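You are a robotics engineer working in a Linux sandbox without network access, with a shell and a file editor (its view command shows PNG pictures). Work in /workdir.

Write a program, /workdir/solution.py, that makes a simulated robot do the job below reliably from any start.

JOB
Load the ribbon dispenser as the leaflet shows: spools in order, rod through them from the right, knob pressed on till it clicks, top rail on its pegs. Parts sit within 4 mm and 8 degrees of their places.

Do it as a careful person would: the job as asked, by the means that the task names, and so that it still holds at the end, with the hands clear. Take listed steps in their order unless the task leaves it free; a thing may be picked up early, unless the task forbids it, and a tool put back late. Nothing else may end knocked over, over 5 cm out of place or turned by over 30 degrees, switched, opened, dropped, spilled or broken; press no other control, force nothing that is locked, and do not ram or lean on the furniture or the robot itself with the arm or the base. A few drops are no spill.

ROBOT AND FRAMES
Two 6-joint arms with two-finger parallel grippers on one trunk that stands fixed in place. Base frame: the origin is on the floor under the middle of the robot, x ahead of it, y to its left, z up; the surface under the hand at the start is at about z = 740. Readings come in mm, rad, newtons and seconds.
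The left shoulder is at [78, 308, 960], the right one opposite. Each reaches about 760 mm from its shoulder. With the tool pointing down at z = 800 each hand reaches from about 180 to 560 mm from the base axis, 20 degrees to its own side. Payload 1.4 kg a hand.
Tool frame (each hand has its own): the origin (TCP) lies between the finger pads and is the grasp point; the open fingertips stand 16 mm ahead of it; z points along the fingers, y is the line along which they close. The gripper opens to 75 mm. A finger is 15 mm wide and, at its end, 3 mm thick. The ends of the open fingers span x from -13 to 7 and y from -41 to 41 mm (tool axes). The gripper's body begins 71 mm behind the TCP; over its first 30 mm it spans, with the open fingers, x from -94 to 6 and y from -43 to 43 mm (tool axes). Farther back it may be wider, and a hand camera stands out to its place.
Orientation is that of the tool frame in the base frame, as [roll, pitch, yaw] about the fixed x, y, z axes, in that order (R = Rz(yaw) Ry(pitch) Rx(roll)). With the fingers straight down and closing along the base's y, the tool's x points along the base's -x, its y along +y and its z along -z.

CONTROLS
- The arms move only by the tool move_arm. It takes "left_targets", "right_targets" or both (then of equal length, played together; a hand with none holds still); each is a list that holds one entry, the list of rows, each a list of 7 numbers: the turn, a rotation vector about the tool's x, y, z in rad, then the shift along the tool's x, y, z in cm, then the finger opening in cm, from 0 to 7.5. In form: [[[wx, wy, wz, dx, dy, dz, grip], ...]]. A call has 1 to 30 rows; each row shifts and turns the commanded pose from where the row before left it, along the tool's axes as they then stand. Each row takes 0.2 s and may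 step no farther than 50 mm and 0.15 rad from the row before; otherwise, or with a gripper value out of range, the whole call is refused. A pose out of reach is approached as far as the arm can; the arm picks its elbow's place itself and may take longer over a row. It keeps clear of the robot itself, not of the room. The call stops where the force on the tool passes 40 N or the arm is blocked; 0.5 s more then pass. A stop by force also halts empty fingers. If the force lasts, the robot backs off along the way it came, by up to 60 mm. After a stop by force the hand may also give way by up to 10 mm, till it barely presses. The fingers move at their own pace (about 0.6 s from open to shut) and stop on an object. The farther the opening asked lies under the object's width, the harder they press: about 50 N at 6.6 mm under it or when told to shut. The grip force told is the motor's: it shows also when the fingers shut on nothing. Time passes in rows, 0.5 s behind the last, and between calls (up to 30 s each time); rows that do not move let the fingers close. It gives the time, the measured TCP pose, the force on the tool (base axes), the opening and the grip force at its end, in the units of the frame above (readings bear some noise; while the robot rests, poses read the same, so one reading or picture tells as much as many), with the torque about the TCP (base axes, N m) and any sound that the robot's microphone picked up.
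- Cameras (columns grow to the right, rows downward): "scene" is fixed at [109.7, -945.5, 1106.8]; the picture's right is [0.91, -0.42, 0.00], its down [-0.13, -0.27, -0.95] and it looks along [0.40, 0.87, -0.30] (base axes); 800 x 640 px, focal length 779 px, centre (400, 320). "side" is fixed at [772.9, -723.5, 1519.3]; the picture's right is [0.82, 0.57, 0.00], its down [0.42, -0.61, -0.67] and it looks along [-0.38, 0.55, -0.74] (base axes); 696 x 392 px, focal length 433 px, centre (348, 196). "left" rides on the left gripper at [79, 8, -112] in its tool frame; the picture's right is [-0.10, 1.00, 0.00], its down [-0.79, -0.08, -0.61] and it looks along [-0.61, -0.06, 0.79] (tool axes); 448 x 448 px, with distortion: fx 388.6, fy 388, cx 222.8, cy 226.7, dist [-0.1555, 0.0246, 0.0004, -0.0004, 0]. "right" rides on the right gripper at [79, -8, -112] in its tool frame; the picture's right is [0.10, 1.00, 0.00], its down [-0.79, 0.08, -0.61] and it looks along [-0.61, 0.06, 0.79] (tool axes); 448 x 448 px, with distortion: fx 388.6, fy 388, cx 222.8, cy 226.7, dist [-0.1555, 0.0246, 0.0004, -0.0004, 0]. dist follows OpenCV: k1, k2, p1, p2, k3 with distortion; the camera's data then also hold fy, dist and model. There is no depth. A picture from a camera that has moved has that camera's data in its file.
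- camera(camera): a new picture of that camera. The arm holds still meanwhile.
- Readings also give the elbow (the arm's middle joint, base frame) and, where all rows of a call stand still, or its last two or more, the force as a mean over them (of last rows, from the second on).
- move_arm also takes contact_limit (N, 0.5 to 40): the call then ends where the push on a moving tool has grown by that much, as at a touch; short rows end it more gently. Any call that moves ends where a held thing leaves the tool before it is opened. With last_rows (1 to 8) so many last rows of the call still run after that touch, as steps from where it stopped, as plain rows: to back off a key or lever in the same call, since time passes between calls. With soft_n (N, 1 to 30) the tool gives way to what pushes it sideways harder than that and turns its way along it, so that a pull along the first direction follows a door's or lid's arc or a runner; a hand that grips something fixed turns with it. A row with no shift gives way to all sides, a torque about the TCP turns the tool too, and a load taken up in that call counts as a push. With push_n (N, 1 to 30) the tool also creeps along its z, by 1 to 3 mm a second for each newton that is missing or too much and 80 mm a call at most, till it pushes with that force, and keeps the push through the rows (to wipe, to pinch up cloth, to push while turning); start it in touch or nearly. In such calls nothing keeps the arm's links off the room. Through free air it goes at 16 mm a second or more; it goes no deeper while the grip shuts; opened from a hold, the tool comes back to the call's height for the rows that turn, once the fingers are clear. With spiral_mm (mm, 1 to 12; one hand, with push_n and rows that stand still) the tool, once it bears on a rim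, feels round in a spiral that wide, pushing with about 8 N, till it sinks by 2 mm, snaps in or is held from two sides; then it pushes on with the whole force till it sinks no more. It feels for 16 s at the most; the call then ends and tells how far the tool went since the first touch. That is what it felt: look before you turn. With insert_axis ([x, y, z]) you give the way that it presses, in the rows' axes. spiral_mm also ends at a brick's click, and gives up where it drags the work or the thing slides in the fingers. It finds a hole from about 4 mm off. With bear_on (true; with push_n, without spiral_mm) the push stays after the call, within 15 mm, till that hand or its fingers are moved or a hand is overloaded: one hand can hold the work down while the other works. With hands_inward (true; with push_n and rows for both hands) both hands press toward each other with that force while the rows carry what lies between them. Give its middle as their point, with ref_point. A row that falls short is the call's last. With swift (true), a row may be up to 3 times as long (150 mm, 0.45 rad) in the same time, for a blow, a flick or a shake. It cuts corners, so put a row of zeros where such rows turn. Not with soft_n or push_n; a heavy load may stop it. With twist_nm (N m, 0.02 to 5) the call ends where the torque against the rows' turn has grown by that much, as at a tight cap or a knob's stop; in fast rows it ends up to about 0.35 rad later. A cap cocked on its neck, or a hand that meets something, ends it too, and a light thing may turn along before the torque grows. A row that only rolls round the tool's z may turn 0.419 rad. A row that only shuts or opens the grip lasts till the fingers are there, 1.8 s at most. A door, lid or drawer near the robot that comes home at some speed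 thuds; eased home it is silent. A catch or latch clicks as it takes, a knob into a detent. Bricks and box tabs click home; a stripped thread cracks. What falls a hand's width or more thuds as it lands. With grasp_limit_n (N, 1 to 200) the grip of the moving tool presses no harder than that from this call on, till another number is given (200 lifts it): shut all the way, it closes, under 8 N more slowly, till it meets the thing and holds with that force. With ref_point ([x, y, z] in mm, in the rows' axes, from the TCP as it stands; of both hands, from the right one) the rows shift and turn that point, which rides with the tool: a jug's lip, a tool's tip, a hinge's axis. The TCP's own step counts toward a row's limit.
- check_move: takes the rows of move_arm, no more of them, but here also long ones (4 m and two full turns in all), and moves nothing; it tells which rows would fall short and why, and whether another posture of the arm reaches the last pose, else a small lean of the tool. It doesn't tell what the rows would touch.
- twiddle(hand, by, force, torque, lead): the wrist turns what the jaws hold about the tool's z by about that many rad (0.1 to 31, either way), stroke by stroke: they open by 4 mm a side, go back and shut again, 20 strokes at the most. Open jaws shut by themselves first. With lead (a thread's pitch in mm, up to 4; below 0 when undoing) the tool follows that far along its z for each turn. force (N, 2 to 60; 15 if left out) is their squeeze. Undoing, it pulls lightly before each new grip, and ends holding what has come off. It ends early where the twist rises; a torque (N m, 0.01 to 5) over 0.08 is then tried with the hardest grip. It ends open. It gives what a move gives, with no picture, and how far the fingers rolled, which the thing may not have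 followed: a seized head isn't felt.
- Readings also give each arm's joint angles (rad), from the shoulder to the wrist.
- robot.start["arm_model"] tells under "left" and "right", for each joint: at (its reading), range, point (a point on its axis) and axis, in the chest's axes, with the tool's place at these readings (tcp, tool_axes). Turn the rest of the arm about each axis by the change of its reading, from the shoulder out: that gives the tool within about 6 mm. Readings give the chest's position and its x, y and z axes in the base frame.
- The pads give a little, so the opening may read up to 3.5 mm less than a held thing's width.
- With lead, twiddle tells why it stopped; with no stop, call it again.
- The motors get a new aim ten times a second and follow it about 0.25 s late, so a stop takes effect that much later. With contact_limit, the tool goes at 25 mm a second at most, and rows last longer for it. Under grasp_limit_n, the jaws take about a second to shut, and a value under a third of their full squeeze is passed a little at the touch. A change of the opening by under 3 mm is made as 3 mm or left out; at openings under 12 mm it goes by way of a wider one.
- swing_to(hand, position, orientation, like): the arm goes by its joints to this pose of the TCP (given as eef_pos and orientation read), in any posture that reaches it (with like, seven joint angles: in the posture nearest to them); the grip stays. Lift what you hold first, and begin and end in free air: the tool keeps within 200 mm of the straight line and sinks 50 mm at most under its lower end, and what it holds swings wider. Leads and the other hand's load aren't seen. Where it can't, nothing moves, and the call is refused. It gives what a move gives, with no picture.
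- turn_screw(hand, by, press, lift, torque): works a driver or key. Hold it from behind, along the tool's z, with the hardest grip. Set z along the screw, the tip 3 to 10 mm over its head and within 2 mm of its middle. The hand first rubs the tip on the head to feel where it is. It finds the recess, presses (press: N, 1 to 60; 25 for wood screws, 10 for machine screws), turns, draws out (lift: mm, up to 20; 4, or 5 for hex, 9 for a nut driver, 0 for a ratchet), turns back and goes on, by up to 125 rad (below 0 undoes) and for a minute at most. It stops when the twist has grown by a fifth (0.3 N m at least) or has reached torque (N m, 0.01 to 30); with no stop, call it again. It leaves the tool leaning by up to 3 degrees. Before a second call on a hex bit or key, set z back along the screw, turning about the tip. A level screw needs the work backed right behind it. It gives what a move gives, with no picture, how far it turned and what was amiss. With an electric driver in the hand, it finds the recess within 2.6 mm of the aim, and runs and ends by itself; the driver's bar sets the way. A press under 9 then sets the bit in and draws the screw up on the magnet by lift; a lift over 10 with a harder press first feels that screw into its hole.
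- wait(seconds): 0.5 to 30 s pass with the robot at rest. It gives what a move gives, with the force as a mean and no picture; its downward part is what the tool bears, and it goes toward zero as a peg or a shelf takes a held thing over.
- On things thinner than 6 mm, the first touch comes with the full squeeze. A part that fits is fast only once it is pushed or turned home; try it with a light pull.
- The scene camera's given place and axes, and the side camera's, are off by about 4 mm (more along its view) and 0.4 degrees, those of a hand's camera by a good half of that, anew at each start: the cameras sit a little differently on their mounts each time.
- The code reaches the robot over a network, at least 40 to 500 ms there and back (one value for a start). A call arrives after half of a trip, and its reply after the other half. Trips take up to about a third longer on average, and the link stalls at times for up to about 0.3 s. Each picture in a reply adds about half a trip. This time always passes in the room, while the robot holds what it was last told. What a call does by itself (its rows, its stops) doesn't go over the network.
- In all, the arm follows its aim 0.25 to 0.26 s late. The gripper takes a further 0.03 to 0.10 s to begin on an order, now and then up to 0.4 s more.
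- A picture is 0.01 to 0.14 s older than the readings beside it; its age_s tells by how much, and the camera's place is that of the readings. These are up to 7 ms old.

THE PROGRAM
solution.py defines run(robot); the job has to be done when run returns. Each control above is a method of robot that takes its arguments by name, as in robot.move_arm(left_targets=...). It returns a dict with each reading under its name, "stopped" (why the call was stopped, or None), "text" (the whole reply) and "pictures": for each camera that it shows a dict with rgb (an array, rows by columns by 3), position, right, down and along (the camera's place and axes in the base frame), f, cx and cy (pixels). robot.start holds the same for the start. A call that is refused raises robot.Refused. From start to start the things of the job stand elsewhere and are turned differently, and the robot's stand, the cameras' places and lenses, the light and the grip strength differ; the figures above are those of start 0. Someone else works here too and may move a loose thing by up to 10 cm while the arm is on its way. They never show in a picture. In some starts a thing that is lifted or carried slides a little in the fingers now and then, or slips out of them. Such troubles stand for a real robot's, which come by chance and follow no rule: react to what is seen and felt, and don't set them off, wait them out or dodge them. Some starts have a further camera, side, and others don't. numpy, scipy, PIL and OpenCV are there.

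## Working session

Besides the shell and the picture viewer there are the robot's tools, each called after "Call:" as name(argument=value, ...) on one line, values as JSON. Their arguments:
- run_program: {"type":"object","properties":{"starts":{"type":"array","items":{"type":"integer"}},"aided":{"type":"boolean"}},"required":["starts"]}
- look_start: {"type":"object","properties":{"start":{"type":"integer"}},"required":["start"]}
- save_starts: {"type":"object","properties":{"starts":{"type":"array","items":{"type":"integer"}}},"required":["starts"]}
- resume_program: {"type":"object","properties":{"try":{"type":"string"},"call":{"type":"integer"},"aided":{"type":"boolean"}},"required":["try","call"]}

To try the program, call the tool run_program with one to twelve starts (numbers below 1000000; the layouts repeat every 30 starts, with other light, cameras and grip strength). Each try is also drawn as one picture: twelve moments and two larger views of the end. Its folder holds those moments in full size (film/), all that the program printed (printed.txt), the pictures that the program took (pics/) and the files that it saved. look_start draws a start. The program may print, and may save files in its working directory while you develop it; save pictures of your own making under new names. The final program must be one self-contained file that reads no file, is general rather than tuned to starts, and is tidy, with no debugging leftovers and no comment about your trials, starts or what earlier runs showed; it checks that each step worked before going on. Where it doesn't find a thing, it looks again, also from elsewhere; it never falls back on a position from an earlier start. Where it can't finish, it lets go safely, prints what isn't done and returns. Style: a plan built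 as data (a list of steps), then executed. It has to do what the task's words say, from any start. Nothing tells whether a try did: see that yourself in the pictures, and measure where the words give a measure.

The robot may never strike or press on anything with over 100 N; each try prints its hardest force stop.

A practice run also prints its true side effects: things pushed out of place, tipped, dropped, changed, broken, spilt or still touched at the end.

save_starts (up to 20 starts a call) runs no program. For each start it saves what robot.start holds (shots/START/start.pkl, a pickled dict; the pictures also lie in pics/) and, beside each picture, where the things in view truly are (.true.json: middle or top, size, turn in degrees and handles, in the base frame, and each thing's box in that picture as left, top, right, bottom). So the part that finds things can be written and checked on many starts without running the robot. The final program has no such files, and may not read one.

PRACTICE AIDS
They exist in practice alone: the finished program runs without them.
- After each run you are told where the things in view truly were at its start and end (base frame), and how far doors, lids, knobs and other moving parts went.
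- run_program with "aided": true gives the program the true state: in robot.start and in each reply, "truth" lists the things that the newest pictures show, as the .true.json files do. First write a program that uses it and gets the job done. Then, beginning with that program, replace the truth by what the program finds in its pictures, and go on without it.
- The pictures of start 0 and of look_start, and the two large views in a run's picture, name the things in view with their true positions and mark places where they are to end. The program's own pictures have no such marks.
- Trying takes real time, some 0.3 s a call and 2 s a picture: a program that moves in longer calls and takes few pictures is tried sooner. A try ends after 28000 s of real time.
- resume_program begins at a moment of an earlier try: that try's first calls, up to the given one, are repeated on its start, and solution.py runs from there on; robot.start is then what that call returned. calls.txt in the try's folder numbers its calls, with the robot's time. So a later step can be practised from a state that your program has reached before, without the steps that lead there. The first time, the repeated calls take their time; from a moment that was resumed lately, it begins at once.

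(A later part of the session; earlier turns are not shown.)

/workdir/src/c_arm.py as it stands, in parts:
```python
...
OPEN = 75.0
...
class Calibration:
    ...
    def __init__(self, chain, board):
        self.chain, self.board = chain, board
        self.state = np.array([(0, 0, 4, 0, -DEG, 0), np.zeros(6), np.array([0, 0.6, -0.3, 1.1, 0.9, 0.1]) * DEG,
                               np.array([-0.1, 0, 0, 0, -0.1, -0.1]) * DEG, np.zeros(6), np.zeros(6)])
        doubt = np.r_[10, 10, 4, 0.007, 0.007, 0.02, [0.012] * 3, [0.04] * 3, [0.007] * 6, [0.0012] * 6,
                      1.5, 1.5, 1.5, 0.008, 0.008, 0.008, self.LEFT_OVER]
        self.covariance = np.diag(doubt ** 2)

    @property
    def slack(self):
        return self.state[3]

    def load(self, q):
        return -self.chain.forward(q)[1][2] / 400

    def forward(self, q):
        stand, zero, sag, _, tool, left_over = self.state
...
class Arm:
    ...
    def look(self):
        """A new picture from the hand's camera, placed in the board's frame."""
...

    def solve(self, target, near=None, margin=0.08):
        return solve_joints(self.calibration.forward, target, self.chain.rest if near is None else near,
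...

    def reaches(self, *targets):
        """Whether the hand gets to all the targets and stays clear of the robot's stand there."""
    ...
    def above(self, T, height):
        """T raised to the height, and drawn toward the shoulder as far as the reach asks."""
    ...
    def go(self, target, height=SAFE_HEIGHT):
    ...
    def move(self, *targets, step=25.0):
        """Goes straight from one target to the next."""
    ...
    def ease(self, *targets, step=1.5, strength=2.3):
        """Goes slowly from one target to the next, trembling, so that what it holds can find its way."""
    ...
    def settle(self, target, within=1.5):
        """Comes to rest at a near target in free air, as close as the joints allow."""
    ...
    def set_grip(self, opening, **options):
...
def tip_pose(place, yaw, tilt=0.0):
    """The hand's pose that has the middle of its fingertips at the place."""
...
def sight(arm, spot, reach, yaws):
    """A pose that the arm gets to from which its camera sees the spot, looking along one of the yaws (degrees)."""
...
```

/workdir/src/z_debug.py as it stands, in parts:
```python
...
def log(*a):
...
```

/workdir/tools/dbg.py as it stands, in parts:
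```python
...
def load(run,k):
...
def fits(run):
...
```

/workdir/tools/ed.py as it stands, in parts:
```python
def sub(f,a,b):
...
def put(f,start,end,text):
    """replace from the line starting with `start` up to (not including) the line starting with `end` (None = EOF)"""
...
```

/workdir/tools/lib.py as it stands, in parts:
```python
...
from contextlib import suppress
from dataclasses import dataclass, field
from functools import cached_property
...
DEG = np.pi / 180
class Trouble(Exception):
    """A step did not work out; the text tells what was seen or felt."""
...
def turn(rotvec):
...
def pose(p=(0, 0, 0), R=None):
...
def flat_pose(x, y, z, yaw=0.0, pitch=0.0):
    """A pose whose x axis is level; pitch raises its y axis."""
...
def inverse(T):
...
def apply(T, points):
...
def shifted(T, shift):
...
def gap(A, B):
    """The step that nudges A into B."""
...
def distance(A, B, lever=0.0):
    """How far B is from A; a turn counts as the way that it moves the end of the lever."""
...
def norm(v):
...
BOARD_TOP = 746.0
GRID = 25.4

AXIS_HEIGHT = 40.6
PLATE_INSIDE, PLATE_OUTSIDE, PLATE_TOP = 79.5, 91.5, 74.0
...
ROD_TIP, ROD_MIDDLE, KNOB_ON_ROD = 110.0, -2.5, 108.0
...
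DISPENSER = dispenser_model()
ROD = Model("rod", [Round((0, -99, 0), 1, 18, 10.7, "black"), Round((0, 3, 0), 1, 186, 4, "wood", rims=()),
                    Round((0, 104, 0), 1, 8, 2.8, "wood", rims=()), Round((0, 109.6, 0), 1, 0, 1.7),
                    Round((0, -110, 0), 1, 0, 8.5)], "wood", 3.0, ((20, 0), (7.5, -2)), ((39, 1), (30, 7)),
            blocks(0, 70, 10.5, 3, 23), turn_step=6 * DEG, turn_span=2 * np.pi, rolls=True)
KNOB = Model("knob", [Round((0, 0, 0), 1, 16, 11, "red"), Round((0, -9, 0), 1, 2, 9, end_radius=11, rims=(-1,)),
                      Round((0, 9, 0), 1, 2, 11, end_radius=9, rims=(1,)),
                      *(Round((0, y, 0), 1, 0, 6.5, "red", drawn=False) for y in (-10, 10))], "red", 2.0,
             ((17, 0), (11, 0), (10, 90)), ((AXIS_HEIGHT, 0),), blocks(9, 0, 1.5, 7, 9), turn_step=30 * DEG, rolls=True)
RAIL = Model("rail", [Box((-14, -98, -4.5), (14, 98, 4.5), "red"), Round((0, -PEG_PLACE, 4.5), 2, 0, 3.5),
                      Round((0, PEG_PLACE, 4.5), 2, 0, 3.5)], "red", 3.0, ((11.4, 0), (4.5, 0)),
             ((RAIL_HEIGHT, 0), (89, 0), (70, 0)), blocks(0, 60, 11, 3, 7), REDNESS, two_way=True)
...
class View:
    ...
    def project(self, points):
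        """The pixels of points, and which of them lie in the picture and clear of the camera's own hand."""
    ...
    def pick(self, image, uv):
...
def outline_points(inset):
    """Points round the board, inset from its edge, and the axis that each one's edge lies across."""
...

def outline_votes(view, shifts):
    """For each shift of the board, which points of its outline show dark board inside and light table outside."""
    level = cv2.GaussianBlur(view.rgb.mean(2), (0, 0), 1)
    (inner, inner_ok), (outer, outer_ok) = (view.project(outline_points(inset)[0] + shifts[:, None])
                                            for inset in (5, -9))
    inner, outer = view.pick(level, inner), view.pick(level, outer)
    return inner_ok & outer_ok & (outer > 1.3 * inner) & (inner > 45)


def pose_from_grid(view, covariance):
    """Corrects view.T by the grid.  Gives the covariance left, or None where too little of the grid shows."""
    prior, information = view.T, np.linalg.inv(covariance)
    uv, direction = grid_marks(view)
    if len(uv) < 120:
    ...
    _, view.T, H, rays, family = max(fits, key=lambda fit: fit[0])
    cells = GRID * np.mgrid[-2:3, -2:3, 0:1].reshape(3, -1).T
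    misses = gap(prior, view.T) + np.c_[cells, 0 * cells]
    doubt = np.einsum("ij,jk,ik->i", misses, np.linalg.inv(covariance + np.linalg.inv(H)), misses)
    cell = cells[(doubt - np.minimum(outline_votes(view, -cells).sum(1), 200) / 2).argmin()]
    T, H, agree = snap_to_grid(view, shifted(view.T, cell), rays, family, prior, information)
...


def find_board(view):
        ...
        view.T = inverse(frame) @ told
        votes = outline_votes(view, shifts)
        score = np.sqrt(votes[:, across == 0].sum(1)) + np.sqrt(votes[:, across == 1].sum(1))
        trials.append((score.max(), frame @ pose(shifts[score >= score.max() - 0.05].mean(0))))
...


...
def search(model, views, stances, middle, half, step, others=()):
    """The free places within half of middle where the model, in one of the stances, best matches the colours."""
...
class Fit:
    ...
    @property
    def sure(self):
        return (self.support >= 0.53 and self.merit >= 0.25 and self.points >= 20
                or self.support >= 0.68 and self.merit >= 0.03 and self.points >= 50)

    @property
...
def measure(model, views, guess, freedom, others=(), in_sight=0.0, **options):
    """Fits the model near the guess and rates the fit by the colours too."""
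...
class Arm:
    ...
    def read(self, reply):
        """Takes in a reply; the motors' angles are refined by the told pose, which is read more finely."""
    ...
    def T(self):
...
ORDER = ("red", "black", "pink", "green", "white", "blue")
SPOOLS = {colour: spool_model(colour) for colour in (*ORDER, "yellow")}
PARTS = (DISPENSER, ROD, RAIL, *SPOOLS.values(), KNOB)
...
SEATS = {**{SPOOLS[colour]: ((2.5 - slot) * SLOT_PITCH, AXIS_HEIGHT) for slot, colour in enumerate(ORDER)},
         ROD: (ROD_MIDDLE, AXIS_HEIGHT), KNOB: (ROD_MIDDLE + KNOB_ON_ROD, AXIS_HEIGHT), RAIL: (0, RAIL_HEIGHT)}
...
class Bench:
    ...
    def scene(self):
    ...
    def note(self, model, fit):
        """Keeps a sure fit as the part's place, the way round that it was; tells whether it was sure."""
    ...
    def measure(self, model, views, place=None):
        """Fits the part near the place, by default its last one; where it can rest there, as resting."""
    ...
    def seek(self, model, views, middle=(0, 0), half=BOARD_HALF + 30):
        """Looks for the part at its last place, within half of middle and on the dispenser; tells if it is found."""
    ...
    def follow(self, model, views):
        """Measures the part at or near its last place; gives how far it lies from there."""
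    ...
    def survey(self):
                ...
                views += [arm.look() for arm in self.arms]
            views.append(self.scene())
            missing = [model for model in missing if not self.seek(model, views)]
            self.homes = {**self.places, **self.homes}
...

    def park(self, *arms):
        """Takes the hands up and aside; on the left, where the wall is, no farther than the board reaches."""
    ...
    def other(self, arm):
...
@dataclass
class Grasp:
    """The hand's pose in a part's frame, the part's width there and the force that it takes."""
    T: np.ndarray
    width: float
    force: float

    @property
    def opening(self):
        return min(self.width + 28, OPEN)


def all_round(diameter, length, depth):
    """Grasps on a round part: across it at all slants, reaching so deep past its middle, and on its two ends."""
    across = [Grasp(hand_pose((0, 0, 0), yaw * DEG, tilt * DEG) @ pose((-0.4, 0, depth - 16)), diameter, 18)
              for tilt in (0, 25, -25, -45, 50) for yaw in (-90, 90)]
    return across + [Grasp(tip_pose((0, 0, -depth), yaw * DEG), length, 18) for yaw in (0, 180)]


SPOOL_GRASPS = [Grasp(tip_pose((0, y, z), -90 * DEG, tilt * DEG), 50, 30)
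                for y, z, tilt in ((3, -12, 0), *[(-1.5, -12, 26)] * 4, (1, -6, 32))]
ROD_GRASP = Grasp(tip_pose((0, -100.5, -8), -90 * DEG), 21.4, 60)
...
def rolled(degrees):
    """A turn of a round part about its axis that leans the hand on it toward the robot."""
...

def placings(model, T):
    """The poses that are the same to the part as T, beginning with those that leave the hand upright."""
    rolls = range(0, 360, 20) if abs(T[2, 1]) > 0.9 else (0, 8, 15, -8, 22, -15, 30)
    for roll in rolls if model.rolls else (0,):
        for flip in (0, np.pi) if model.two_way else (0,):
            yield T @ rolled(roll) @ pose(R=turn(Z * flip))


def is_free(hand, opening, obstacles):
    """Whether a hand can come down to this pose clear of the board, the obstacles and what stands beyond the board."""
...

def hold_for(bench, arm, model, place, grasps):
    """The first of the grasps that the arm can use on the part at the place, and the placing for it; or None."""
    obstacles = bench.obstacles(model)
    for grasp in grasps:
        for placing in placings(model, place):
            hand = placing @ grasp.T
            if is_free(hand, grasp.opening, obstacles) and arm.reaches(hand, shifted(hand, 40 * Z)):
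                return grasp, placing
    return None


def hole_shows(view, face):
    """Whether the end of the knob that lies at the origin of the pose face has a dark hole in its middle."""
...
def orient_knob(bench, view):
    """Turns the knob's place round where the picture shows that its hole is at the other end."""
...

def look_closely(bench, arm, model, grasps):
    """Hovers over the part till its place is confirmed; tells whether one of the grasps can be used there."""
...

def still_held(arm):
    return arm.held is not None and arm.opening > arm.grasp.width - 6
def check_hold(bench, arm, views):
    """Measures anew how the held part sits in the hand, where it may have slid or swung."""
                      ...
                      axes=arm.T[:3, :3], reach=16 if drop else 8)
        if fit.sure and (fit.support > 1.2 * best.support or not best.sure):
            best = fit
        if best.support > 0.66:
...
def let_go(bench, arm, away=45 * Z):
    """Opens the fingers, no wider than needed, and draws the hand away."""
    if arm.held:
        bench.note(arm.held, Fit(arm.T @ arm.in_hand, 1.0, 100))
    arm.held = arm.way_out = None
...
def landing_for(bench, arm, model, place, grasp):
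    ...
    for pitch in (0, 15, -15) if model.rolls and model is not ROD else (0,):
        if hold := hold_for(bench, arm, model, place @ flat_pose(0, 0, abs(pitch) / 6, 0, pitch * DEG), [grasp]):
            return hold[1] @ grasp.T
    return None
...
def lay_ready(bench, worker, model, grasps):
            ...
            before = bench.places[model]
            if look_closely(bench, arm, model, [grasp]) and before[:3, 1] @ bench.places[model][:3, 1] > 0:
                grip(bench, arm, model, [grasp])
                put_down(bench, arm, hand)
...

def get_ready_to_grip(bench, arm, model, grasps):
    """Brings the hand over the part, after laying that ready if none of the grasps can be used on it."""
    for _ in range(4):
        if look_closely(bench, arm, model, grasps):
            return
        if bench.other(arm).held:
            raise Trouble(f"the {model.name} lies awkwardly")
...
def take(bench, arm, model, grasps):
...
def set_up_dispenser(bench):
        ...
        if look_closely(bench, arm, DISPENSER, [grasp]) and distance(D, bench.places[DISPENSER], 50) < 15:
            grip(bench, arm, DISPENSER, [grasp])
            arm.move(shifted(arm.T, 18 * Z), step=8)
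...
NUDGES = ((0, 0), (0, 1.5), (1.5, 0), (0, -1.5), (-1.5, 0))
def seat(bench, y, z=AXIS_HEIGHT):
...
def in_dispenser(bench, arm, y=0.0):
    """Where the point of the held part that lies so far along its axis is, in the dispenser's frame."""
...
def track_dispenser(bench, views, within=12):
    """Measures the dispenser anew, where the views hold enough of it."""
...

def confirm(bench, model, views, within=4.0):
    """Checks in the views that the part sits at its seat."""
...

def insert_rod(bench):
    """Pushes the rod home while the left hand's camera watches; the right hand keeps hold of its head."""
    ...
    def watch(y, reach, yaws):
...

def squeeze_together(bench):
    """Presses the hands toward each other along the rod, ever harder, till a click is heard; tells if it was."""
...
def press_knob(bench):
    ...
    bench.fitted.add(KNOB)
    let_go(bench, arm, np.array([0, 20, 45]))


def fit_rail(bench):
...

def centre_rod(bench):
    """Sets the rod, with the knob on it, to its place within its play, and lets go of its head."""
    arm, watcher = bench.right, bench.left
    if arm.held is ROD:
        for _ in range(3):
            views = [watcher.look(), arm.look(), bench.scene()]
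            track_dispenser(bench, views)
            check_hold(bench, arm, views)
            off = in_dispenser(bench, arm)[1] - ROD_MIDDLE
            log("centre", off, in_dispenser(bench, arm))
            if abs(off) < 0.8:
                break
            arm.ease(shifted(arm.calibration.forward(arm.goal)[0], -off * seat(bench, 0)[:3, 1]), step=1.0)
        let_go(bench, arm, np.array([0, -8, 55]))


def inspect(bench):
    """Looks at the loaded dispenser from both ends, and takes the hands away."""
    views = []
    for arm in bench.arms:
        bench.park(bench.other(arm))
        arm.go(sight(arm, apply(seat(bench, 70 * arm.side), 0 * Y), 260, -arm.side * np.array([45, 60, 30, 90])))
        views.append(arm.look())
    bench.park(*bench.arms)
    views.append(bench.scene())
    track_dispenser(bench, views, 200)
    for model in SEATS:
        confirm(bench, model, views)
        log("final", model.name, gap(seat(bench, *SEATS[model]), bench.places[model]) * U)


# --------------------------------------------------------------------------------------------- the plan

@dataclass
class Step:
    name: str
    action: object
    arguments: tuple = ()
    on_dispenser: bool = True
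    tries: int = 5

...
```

```bash
cd /workdir/tools; cat > ../tmp/t5.py <<'E'
import sys;sys.path.insert(0,'/workdir/tools')
from dbg import *
import re
M={m.name:m for m in PARTS}
for run in sys.argv[1:]:
    L=open(f'/workdir/runs/{run}/log.txt').read().split('\n')
    i=[k for k,l in enumerate(L) if ' rod in ' in l][0]
    ks=[(int(m[2]),m[3]) for l in L[:i] if (m:=re.search(r'(look|scene) (\d+) ?(\w*)',l))][-3:]
    V=[load(run,k) for k,_ in ks];D=[T for n,vs,T,s,_ in fits(run) if n=='dispenser' and ks[0][0] in vs][-1]
    oth=[(DISPENSER.shapes,D)]+[(SPOOLS[c].shapes,D@pose((0,*SEATS[SPOOLS[c]]))) for c in ORDER]
    out=[]
    for vv in ([V[0]],[V[0],V[2]]):
      for dy in (0,-5,-10):
        f=measure(ROD,vv,D@pose((0,-2.5+dy,40.6)),[1,3,.5,.005,.005,.01],oth,axes=D[:3,:3]);out.append('%5.1f %.2f %.2f n%d'%(apply(inverse(D),f.T[:3,3])[1],f.support,f.merit,f.points))
    print(run[-2:],L[i].split('rod in')[1],' | '.join(out))
E
python3 ../tmp/t5.py 026_start{37,38,39,40,41,42} 025_start33 2>&1 | grep -v Warn
```

```text
37  [  0.47 103.04  39.73]  -2.6 0.40 0.14 n20 |  -6.8 0.50 0.19 n20 | -10.6 0.20 0.03 n20 |  -3.8 0.37 0.25 n82 |  -7.1 0.60 0.42 n82 |  -7.8 0.52 0.37 n82
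38  [  0.66 105.74  39.25]   0.5 0.41 0.13 n22 |  -7.7 0.10 0.04 n20 | -13.1 0.06 0.02 n16 |   0.4 0.32 0.17 n72 |  -6.1 0.54 0.37 n82 |  -8.7 0.49 0.33 n82
39  [  0.36 103.33  40.52]  -3.9 0.45 0.17 n20 |  -7.0 0.40 0.15 n20 | -12.5 0.06 0.02 n18 |  -4.2 0.51 0.38 n82 |  -7.1 0.65 0.45 n82 | -10.4 0.63 0.43 n82
40  [  0.15 106.33  40.82]   0.4 0.45 0.13 n22 |  -4.1 0.60 0.25 n20 | -13.2 0.11 0.03 n18 |   0.3 0.32 0.16 n72 |  -4.0 0.60 0.43 n82 |  -4.2 0.60 0.43 n82
41  [  1.13 105.14  37.8 ]   0.6 0.50 0.17 n22 |  -3.9 0.70 0.25 n20 | -16.0 0.25 0.07 n16 |  -3.9 0.52 0.34 n82 |  -5.5 0.54 0.37 n82 | -12.3 0.36 0.12 n80
42  [ -2.05 107.42  45.15]  -4.9 1.00 0.42 n20 |  -5.0 1.00 0.42 n20 | -13.0 0.11 0.03 n18 |  -3.3 0.38 0.30 n82 |  -5.0 0.48 0.37 n82 | -16.5 0.45 0.14 n82
33  [  0.13 106.55  40.41]   0.1 0.50 0.16 n22 |  -5.1 0.45 0.19 n20 | -12.3 0.11 0.03 n18 |  -0.1 0.58 0.34 n72 |  -3.7 0.63 0.47 n82 | -14.7 0.29 0.18 n78
```

```bash
cd /workdir/tools; python3 - <<'E'
from ed import *
put('b','    def sure(self):','    @property','''    def sure(self):
        return self.points >= 20 and self.support >= 0.53 and self.merit >= max(0.03, (0.69 - self.support) / 0.6)

''')
put('b','def outline_votes','def pose_from_grid','''def outline_votes(view, shifts):
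    """For each shift of the board and each point of its outline: 1 where the picture shows dark board inside and
    light table outside, -0.5 where it shows the same on both sides."""
    level = cv2.GaussianBlur(view.rgb.mean(2), (0, 0), 1)
    (inner, inner_ok), (outer, outer_ok) = (view.project(outline_points(inset)[0] + shifts[:, None])
                                            for inset in (5, -9))
    inner, outer = view.pick(level, inner), view.pick(level, outer)
    return (inner_ok & outer_ok & (inner > 45)) * ((outer > 1.3 * inner) - 0.5 * (np.abs(outer - inner) < 0.1 * inner))


''')
sub('b','''    cells = GRID * np.mgrid[-2:3, -2:3, 0:1].reshape(3, -1).T
    misses = gap(prior, view.T) + np.c_[cells, 0 * cells]''','''    misses = gap(prior, view.T) + np.c_[CELLS, 0 * CELLS]''')
sub('b','''    cell = cells[(doubt - np.minimum(outline_votes(view, -cells).sum(1), 200) / 2).argmin()]''','''    cell = CELLS[(doubt - outline_votes(view, -CELLS).sum(1) / 2).argmin()]''')
sub('b','''        votes = outline_votes(view, shifts)
''','''        votes = outline_votes(view, shifts) > 0
''')
sub('b','''GRID = 25.4
''','''GRID = 25.4
CELLS = GRID * np.mgrid[-2:3, -2:3, 0:1].reshape(3, -1).T
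''')
sub('c','''    def solve(self, target, near=None''','''    def count_cells(self, views):
        """Puts the hand and its views right where the board's outline shows them to be whole grid cells off."""
        votes = sum(outline_votes(view, -CELLS).sum(1) for view in views) - 10 * CELLS.any(1)
        self.calibration.state[0, :3] += CELLS[votes.argmax()]
        for view in views:
            view.T = shifted(view.T, CELLS[votes.argmax()])

    def solve(self, target, near=None''')
sub('d','''            views.append(self.scene())
            missing = [model for model in missing if not self.seek(model, views)]''','''            for index, arm in enumerate(self.arms):
                arm.count_cells(views[index::2])
            fixed = self.scene()
            missing = [model for model in missing if not self.seek(model, [*views, fixed])]''')
put('d','def look_closely','def still_held','''def in_sight_of(bench, model):
    """What to measure for the part's place: the dispenser, once the part sits in it."""
    return DISPENSER if model in bench.fitted else model


def look_closely(bench, arm, model, grasps):
    """Hovers over the part till its place is confirmed; gives the first grasp that can be used there, or None.

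    The grasp is given for the part as it lies, rolled or turned round as needed.
    """
    for _ in range(4):
        before = bench.places[model]
        if not (grasp := hold_for(bench, arm, model, before, grasps)):
            return None
        hand = before @ grasp.hand
        arm.go(arm.above(hand @ pose(-40 * Z), hand[2, 3] + 65))
        bench.follow(in_sight_of(bench, model), [view := arm.look()])
        if model is KNOB:
            orient_knob(bench, view)
        if distance(before, bench.places[model], 50) < 6:
            return grasp
    raise Trouble(f"the {model.name} doesn't stay in one place")


def grip(bench, arm, model, grasp):
    """From above the part, goes down and grips it."""
    arm.grip, seen = grasp.opening, in_sight_of(bench, model)
    arm.move(shifted(bench.places[model] @ grasp.hand, 10 * Z))
    for _ in range(3):
        arm.settle(bench.places[model] @ grasp.hand)
        if not bench.note(seen, bench.measure(seen, [arm.look()])):
            raise Trouble(f"the {model.name} doesn't show between the fingers")
        if distance(arm.T, bench.places[model] @ grasp.hand) < 3:
            break
    else:
        raise Trouble(f"the fingers don't get round the {model.name}")
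    arm.in_hand = inverse(arm.T) @ bench.places[model] @ grasp.placing
    arm.in_hand[1, 3] = 0
    arm.set_grip(0, grasp_limit_n=grasp.force)
    if not grasp.width - 5 < arm.opening < grasp.width + 2:
        raise Trouble(f"the fingers closed to {arm.opening:.0f} mm on the {model.name}, not to {grasp.width:.0f}")
    arm.held, arm.grasp = model, grasp


''')
put('d','class Grasp:','def all_round','''class Grasp:
    """The hand's pose in a part's frame, the part's width there and the force that it takes.

    placing turns the part's frame into one that is the same to the part, but handier.
    """
    T: np.ndarray
    width: float
    force: float
    placing: np.ndarray = field(default_factory=pose)

    @property
    def opening(self):
        return min(self.width + 28, OPEN)

    @property
    def hand(self):
        return self.placing @ self.T


''')
put('d','def placings','def is_free','''def placings(model, T):
    """The turns that are the same to the part at T, beginning with those that leave the hand upright."""
    rolls = range(0, 360, 20) if abs(T[2, 1]) > 0.9 else (0, 8, 15, -8, 22, -15, 30)
    for roll in rolls if model.rolls else (0,):
        for flip in (0, np.pi) if model.two_way else (0,):
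            yield rolled(roll) @ pose(R=turn(Z * flip))


''')
put('d','def hold_for','def hole_shows','''def hold_for(bench, arm, model, place, grasps):
    """The first of the grasps that the arm can use on the part at the place, with its placing; or None."""
    obstacles = bench.obstacles(model)
    for grasp in grasps:
        for placing in placings(model, place):
            hand = place @ placing @ grasp.T
            if is_free(hand, grasp.opening, obstacles) and arm.reaches(hand, shifted(hand, 40 * Z)):
                return replace(grasp, placing=placing)
    return None


''')
sub('a','import dataclass, field','import dataclass, field, replace')
sub('d','''        if hold := hold_for(bench, arm, model, place @ flat_pose(0, 0, abs(pitch) / 6, 0, pitch * DEG), [grasp]):
            return hold[1] @ grasp.T''','''        tipped = place @ flat_pose(0, 0, abs(pitch) / 6, 0, pitch * DEG)
        if usable := hold_for(bench, arm, model, tipped, [grasp]):
            return tipped @ usable.hand''')
sub('d','''            if look_closely(bench, arm, model, [grasp]) and before[:3, 1] @ bench.places[model][:3, 1] > 0:
                grip(bench, arm, model, [grasp])''','''            if (grasp := look_closely(bench, arm, model, [grasp])) and before[:3, 1] @ bench.places[model][:3, 1] > 0:
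                grip(bench, arm, model, grasp)''')
sub('d','''        if look_closely(bench, arm, model, grasps):
            return
''','''        if grasp := look_closely(bench, arm, model, grasps):
            return grasp
''')
sub('d','''    """Brings the hand over the part, after laying that ready if none of the grasps can be used on it."""''','''    """Brings the hand over the part, after laying that ready if none of the grasps suits; gives the one to use."""''')
sub('d','''    get_ready_to_grip(bench, arm, model, grasps)
    grip(bench, arm, model, grasps)
''','''    grip(bench, arm, model, get_ready_to_grip(bench, arm, model, grasps))
''')
sub('d','''            grip(bench, arm, DISPENSER, [grasp])''','''            grip(bench, arm, DISPENSER, grasp)''')
sub('d','''        if fit.sure and (fit.support > 1.2 * best.support or not best.sure):
            best = fit''','''        if fit.sure and fit.support > max(1.2 * best.support, 0.62 * bool(swing)):
            best = fit''')
sub('d','''def confirm(bench, model, views, within=4.0):''','''def confirm(bench, model, views, within=3.3):''')
put('d','def insert_rod','def squeeze_together','''def watch(bench, y, reach, yaws):
    """Brings the left hand to where its camera sees the dispenser's axis at y."""
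    bench.left.go(sight(bench.left, seat(bench, y)[:3, 3], reach, yaws))


def watch_left_end(bench):
    watch(bench, 95, 230, (-45, -60, -30, -90))


def insert_rod(bench):
    """Pushes the rod home while the left hand's camera watches; the right hand keeps hold of its head."""
    arm, watcher = bench.right, bench.left

    def hand(tip, across=0.0, up=0.0):
        return seat(bench, tip - ROD_TIP) @ pose((across, 0, up)) @ inverse(arm.in_hand)

    def tip():
        return in_dispenser(bench, arm, ROD_TIP)

    bench.park(watcher)
    take(bench, arm, ROD, [ROD_GRASP])
    outside = -PLATE_OUTSIDE - 25
    if tip()[1] < -PLATE_OUTSIDE or norm(tip()[::2] - (0, AXIS_HEIGHT)) > 8:
        arm.go(arm.above(hand(outside), 110))
        watch(bench, -110, 270, (-30, -45, -15, -60))
        track_dispenser(bench, [watcher.look()])
        arm.move(hand(outside), step=15)
        for _ in range(3):
            arm.settle(hand(outside))
            before, views = tip(), [arm.look(), watcher.look(), bench.scene()]
            check_hold(bench, arm, views)
            track_dispenser(bench, views[:2])
            if norm(tip() - before) < 10:
                break
        arm.settle(hand(outside + 19))
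    arm.way_out = None if ROD in bench.fitted else hand(outside)
    watch_left_end(bench)
    for depth in [y for y in (-70, -20, 30, 68, 92) if y > tip()[1]] + [ROD_TIP + ROD_MIDDLE]:
        for nudge in NUDGES:
            arm.ease(hand(depth, *nudge), step=4)
            track_dispenser(bench, [watcher.look()], 60)
            log("rod", depth, nudge, tip())
            if tip()[1] > depth - 4:
                break
            arm.ease(hand(tip()[1] - 12), step=4)
            if depth < 50:
                check_hold(bench, arm, [arm.look(), watcher.look(), bench.scene()])
        else:
            raise Trouble("the rod doesn't go through")
    if not still_held(arm):
        raise Trouble("the rod has left the fingers")
    arm.way_out, bench.places[ROD] = None, seat(bench, *SEATS[ROD])
    bench.fitted.add(ROD)


''')
sub('d','''    let_go(bench, arm, np.array([0, 20, 45]))
''','''    let_go(bench, arm, np.array([0, 20, 45]))
    let_go(bench, holder, np.array([0, -8, 55]))
''')
sub('d','''    if arm.held:
        bench.note(arm.held, Fit(arm.T @ arm.in_hand, 1.0, 100))''','''    if arm.held in bench.fitted:
        bench.places[arm.held] = seat(bench, *SEATS[arm.held])
    elif arm.held:
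        bench.note(arm.held, Fit(arm.T @ arm.in_hand, 1.0, 100, 1.0))''')
put('d','def centre_rod',None,'''def centre_rod(bench):
    """Pressing the knob on leaves the rod at the right end of its play; the shut fingers nudge it to its place."""
    arm = bench.right

    def hand(middle):
        return seat(bench, middle) @ tip_pose((0, -ROD_TIP - 5.9, -5), -90 * DEG)

    watch_left_end(bench)
    further = 0.0
    for count in range(4):
        track_dispenser(bench, [view := bench.left.look()])
        confirm(bench, KNOB, [view], 6)
        short = -apply(inverse(seat(bench, *SEATS[KNOB])), bench.places[KNOB][:3, 3])[1]
        log("centre", short)
        if short < 0.9:
            return arm.move(arm.above(shifted(arm.T, -8 * Y), 100), step=12)
        further += min(short, 2.5) * (count > 0)
        if not count:
            arm.grip = 14.0
            arm.go(hand(-20), 95)
            arm.settle(hand(-12))
            arm.look()
        arm.ease(hand(ROD_MIDDLE + further), step=1.0)
    raise Trouble("the rod doesn't slide to its place")


def inspect(bench):
    """Looks at the loaded dispenser from both ends, and takes the hands away."""
    views = []
    for arm in bench.arms:
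        bench.park(bench.other(arm))
        arm.go(sight(arm, seat(bench, 70 * arm.side)[:3, 3], 260, -arm.side * np.array([45, 60, 30, 90])))
        views.append(arm.look())
    bench.park(*bench.arms)
    views.append(bench.scene())
    track_dispenser(bench, views, 200)
    for model in (KNOB, RAIL):
        confirm(bench, model, views)
        log("final", model.name, gap(seat(bench, *SEATS[model]), bench.places[model]) * U)
''')
E
grep -n "opening" ../src/c_arm.py | head -20
```

```text
118:        if not self.mount_known and (mount := camera_mount(view, self.mount, self.opening)) is not None:
124:        self.opening, self.force = value["grip_width"], np.array(value["force"])
149:        view.mask_hand(self.mount, self.opening)
292:    def set_grip(self, opening, **options):
293:        self.grip = opening
294:        call({self: [[0] * 6 + [opening / 10]] * 2}, **options)
```

```bash
cd /workdir; ls; wc -l src/*; cat tools/build.sh tools/dev.sh
```

```text
__pycache__
pics
runs
shots
solution.py
src
start0
tmp
tools
  207 src/a_geometry.py
  550 src/b_vision.py
  353 src/c_arm.py
  771 src/d_job.py
   70 src/e_plan.py
   41 src/exp_base.py
   92 src/z_debug.py
 2084 total
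#!/bin/bash
# usage: build.sh [extra files]  -> /workdir/solution.py and /workdir/tools/lib.py
cd /workdir; cat src/[a-e]_*.py > tools/lib.py; cat tools/lib.py "$@" > solution.py; python3 -m py_compile solution.py
#!/bin/bash
# dev.sh [RUN STEP] [extra.py]: debug build, optionally resuming at a checkpoint
cd /workdir; : > tmp/resume.py
if [ -d "runs/$1" ] && [ -n "$1" ]; then python3 - "$1" "$2" <<'PY'
import sys,base64,zlib
r,k=sys.argv[1:];n=int(open(f'runs/{r}/c{k}.txt').read())
open('tmp/resume.py','w').write('RESUME=(%s,%d,%r)\n'%(k,n,base64.b64encode(zlib.compress(open(f'runs/{r}/c{k}.pkl','rb').read()))))
print('resume',r,'call',n)
PY
shift; shift; fi
tools/build.sh src/z_debug.py tmp/resume.py "$@"
```

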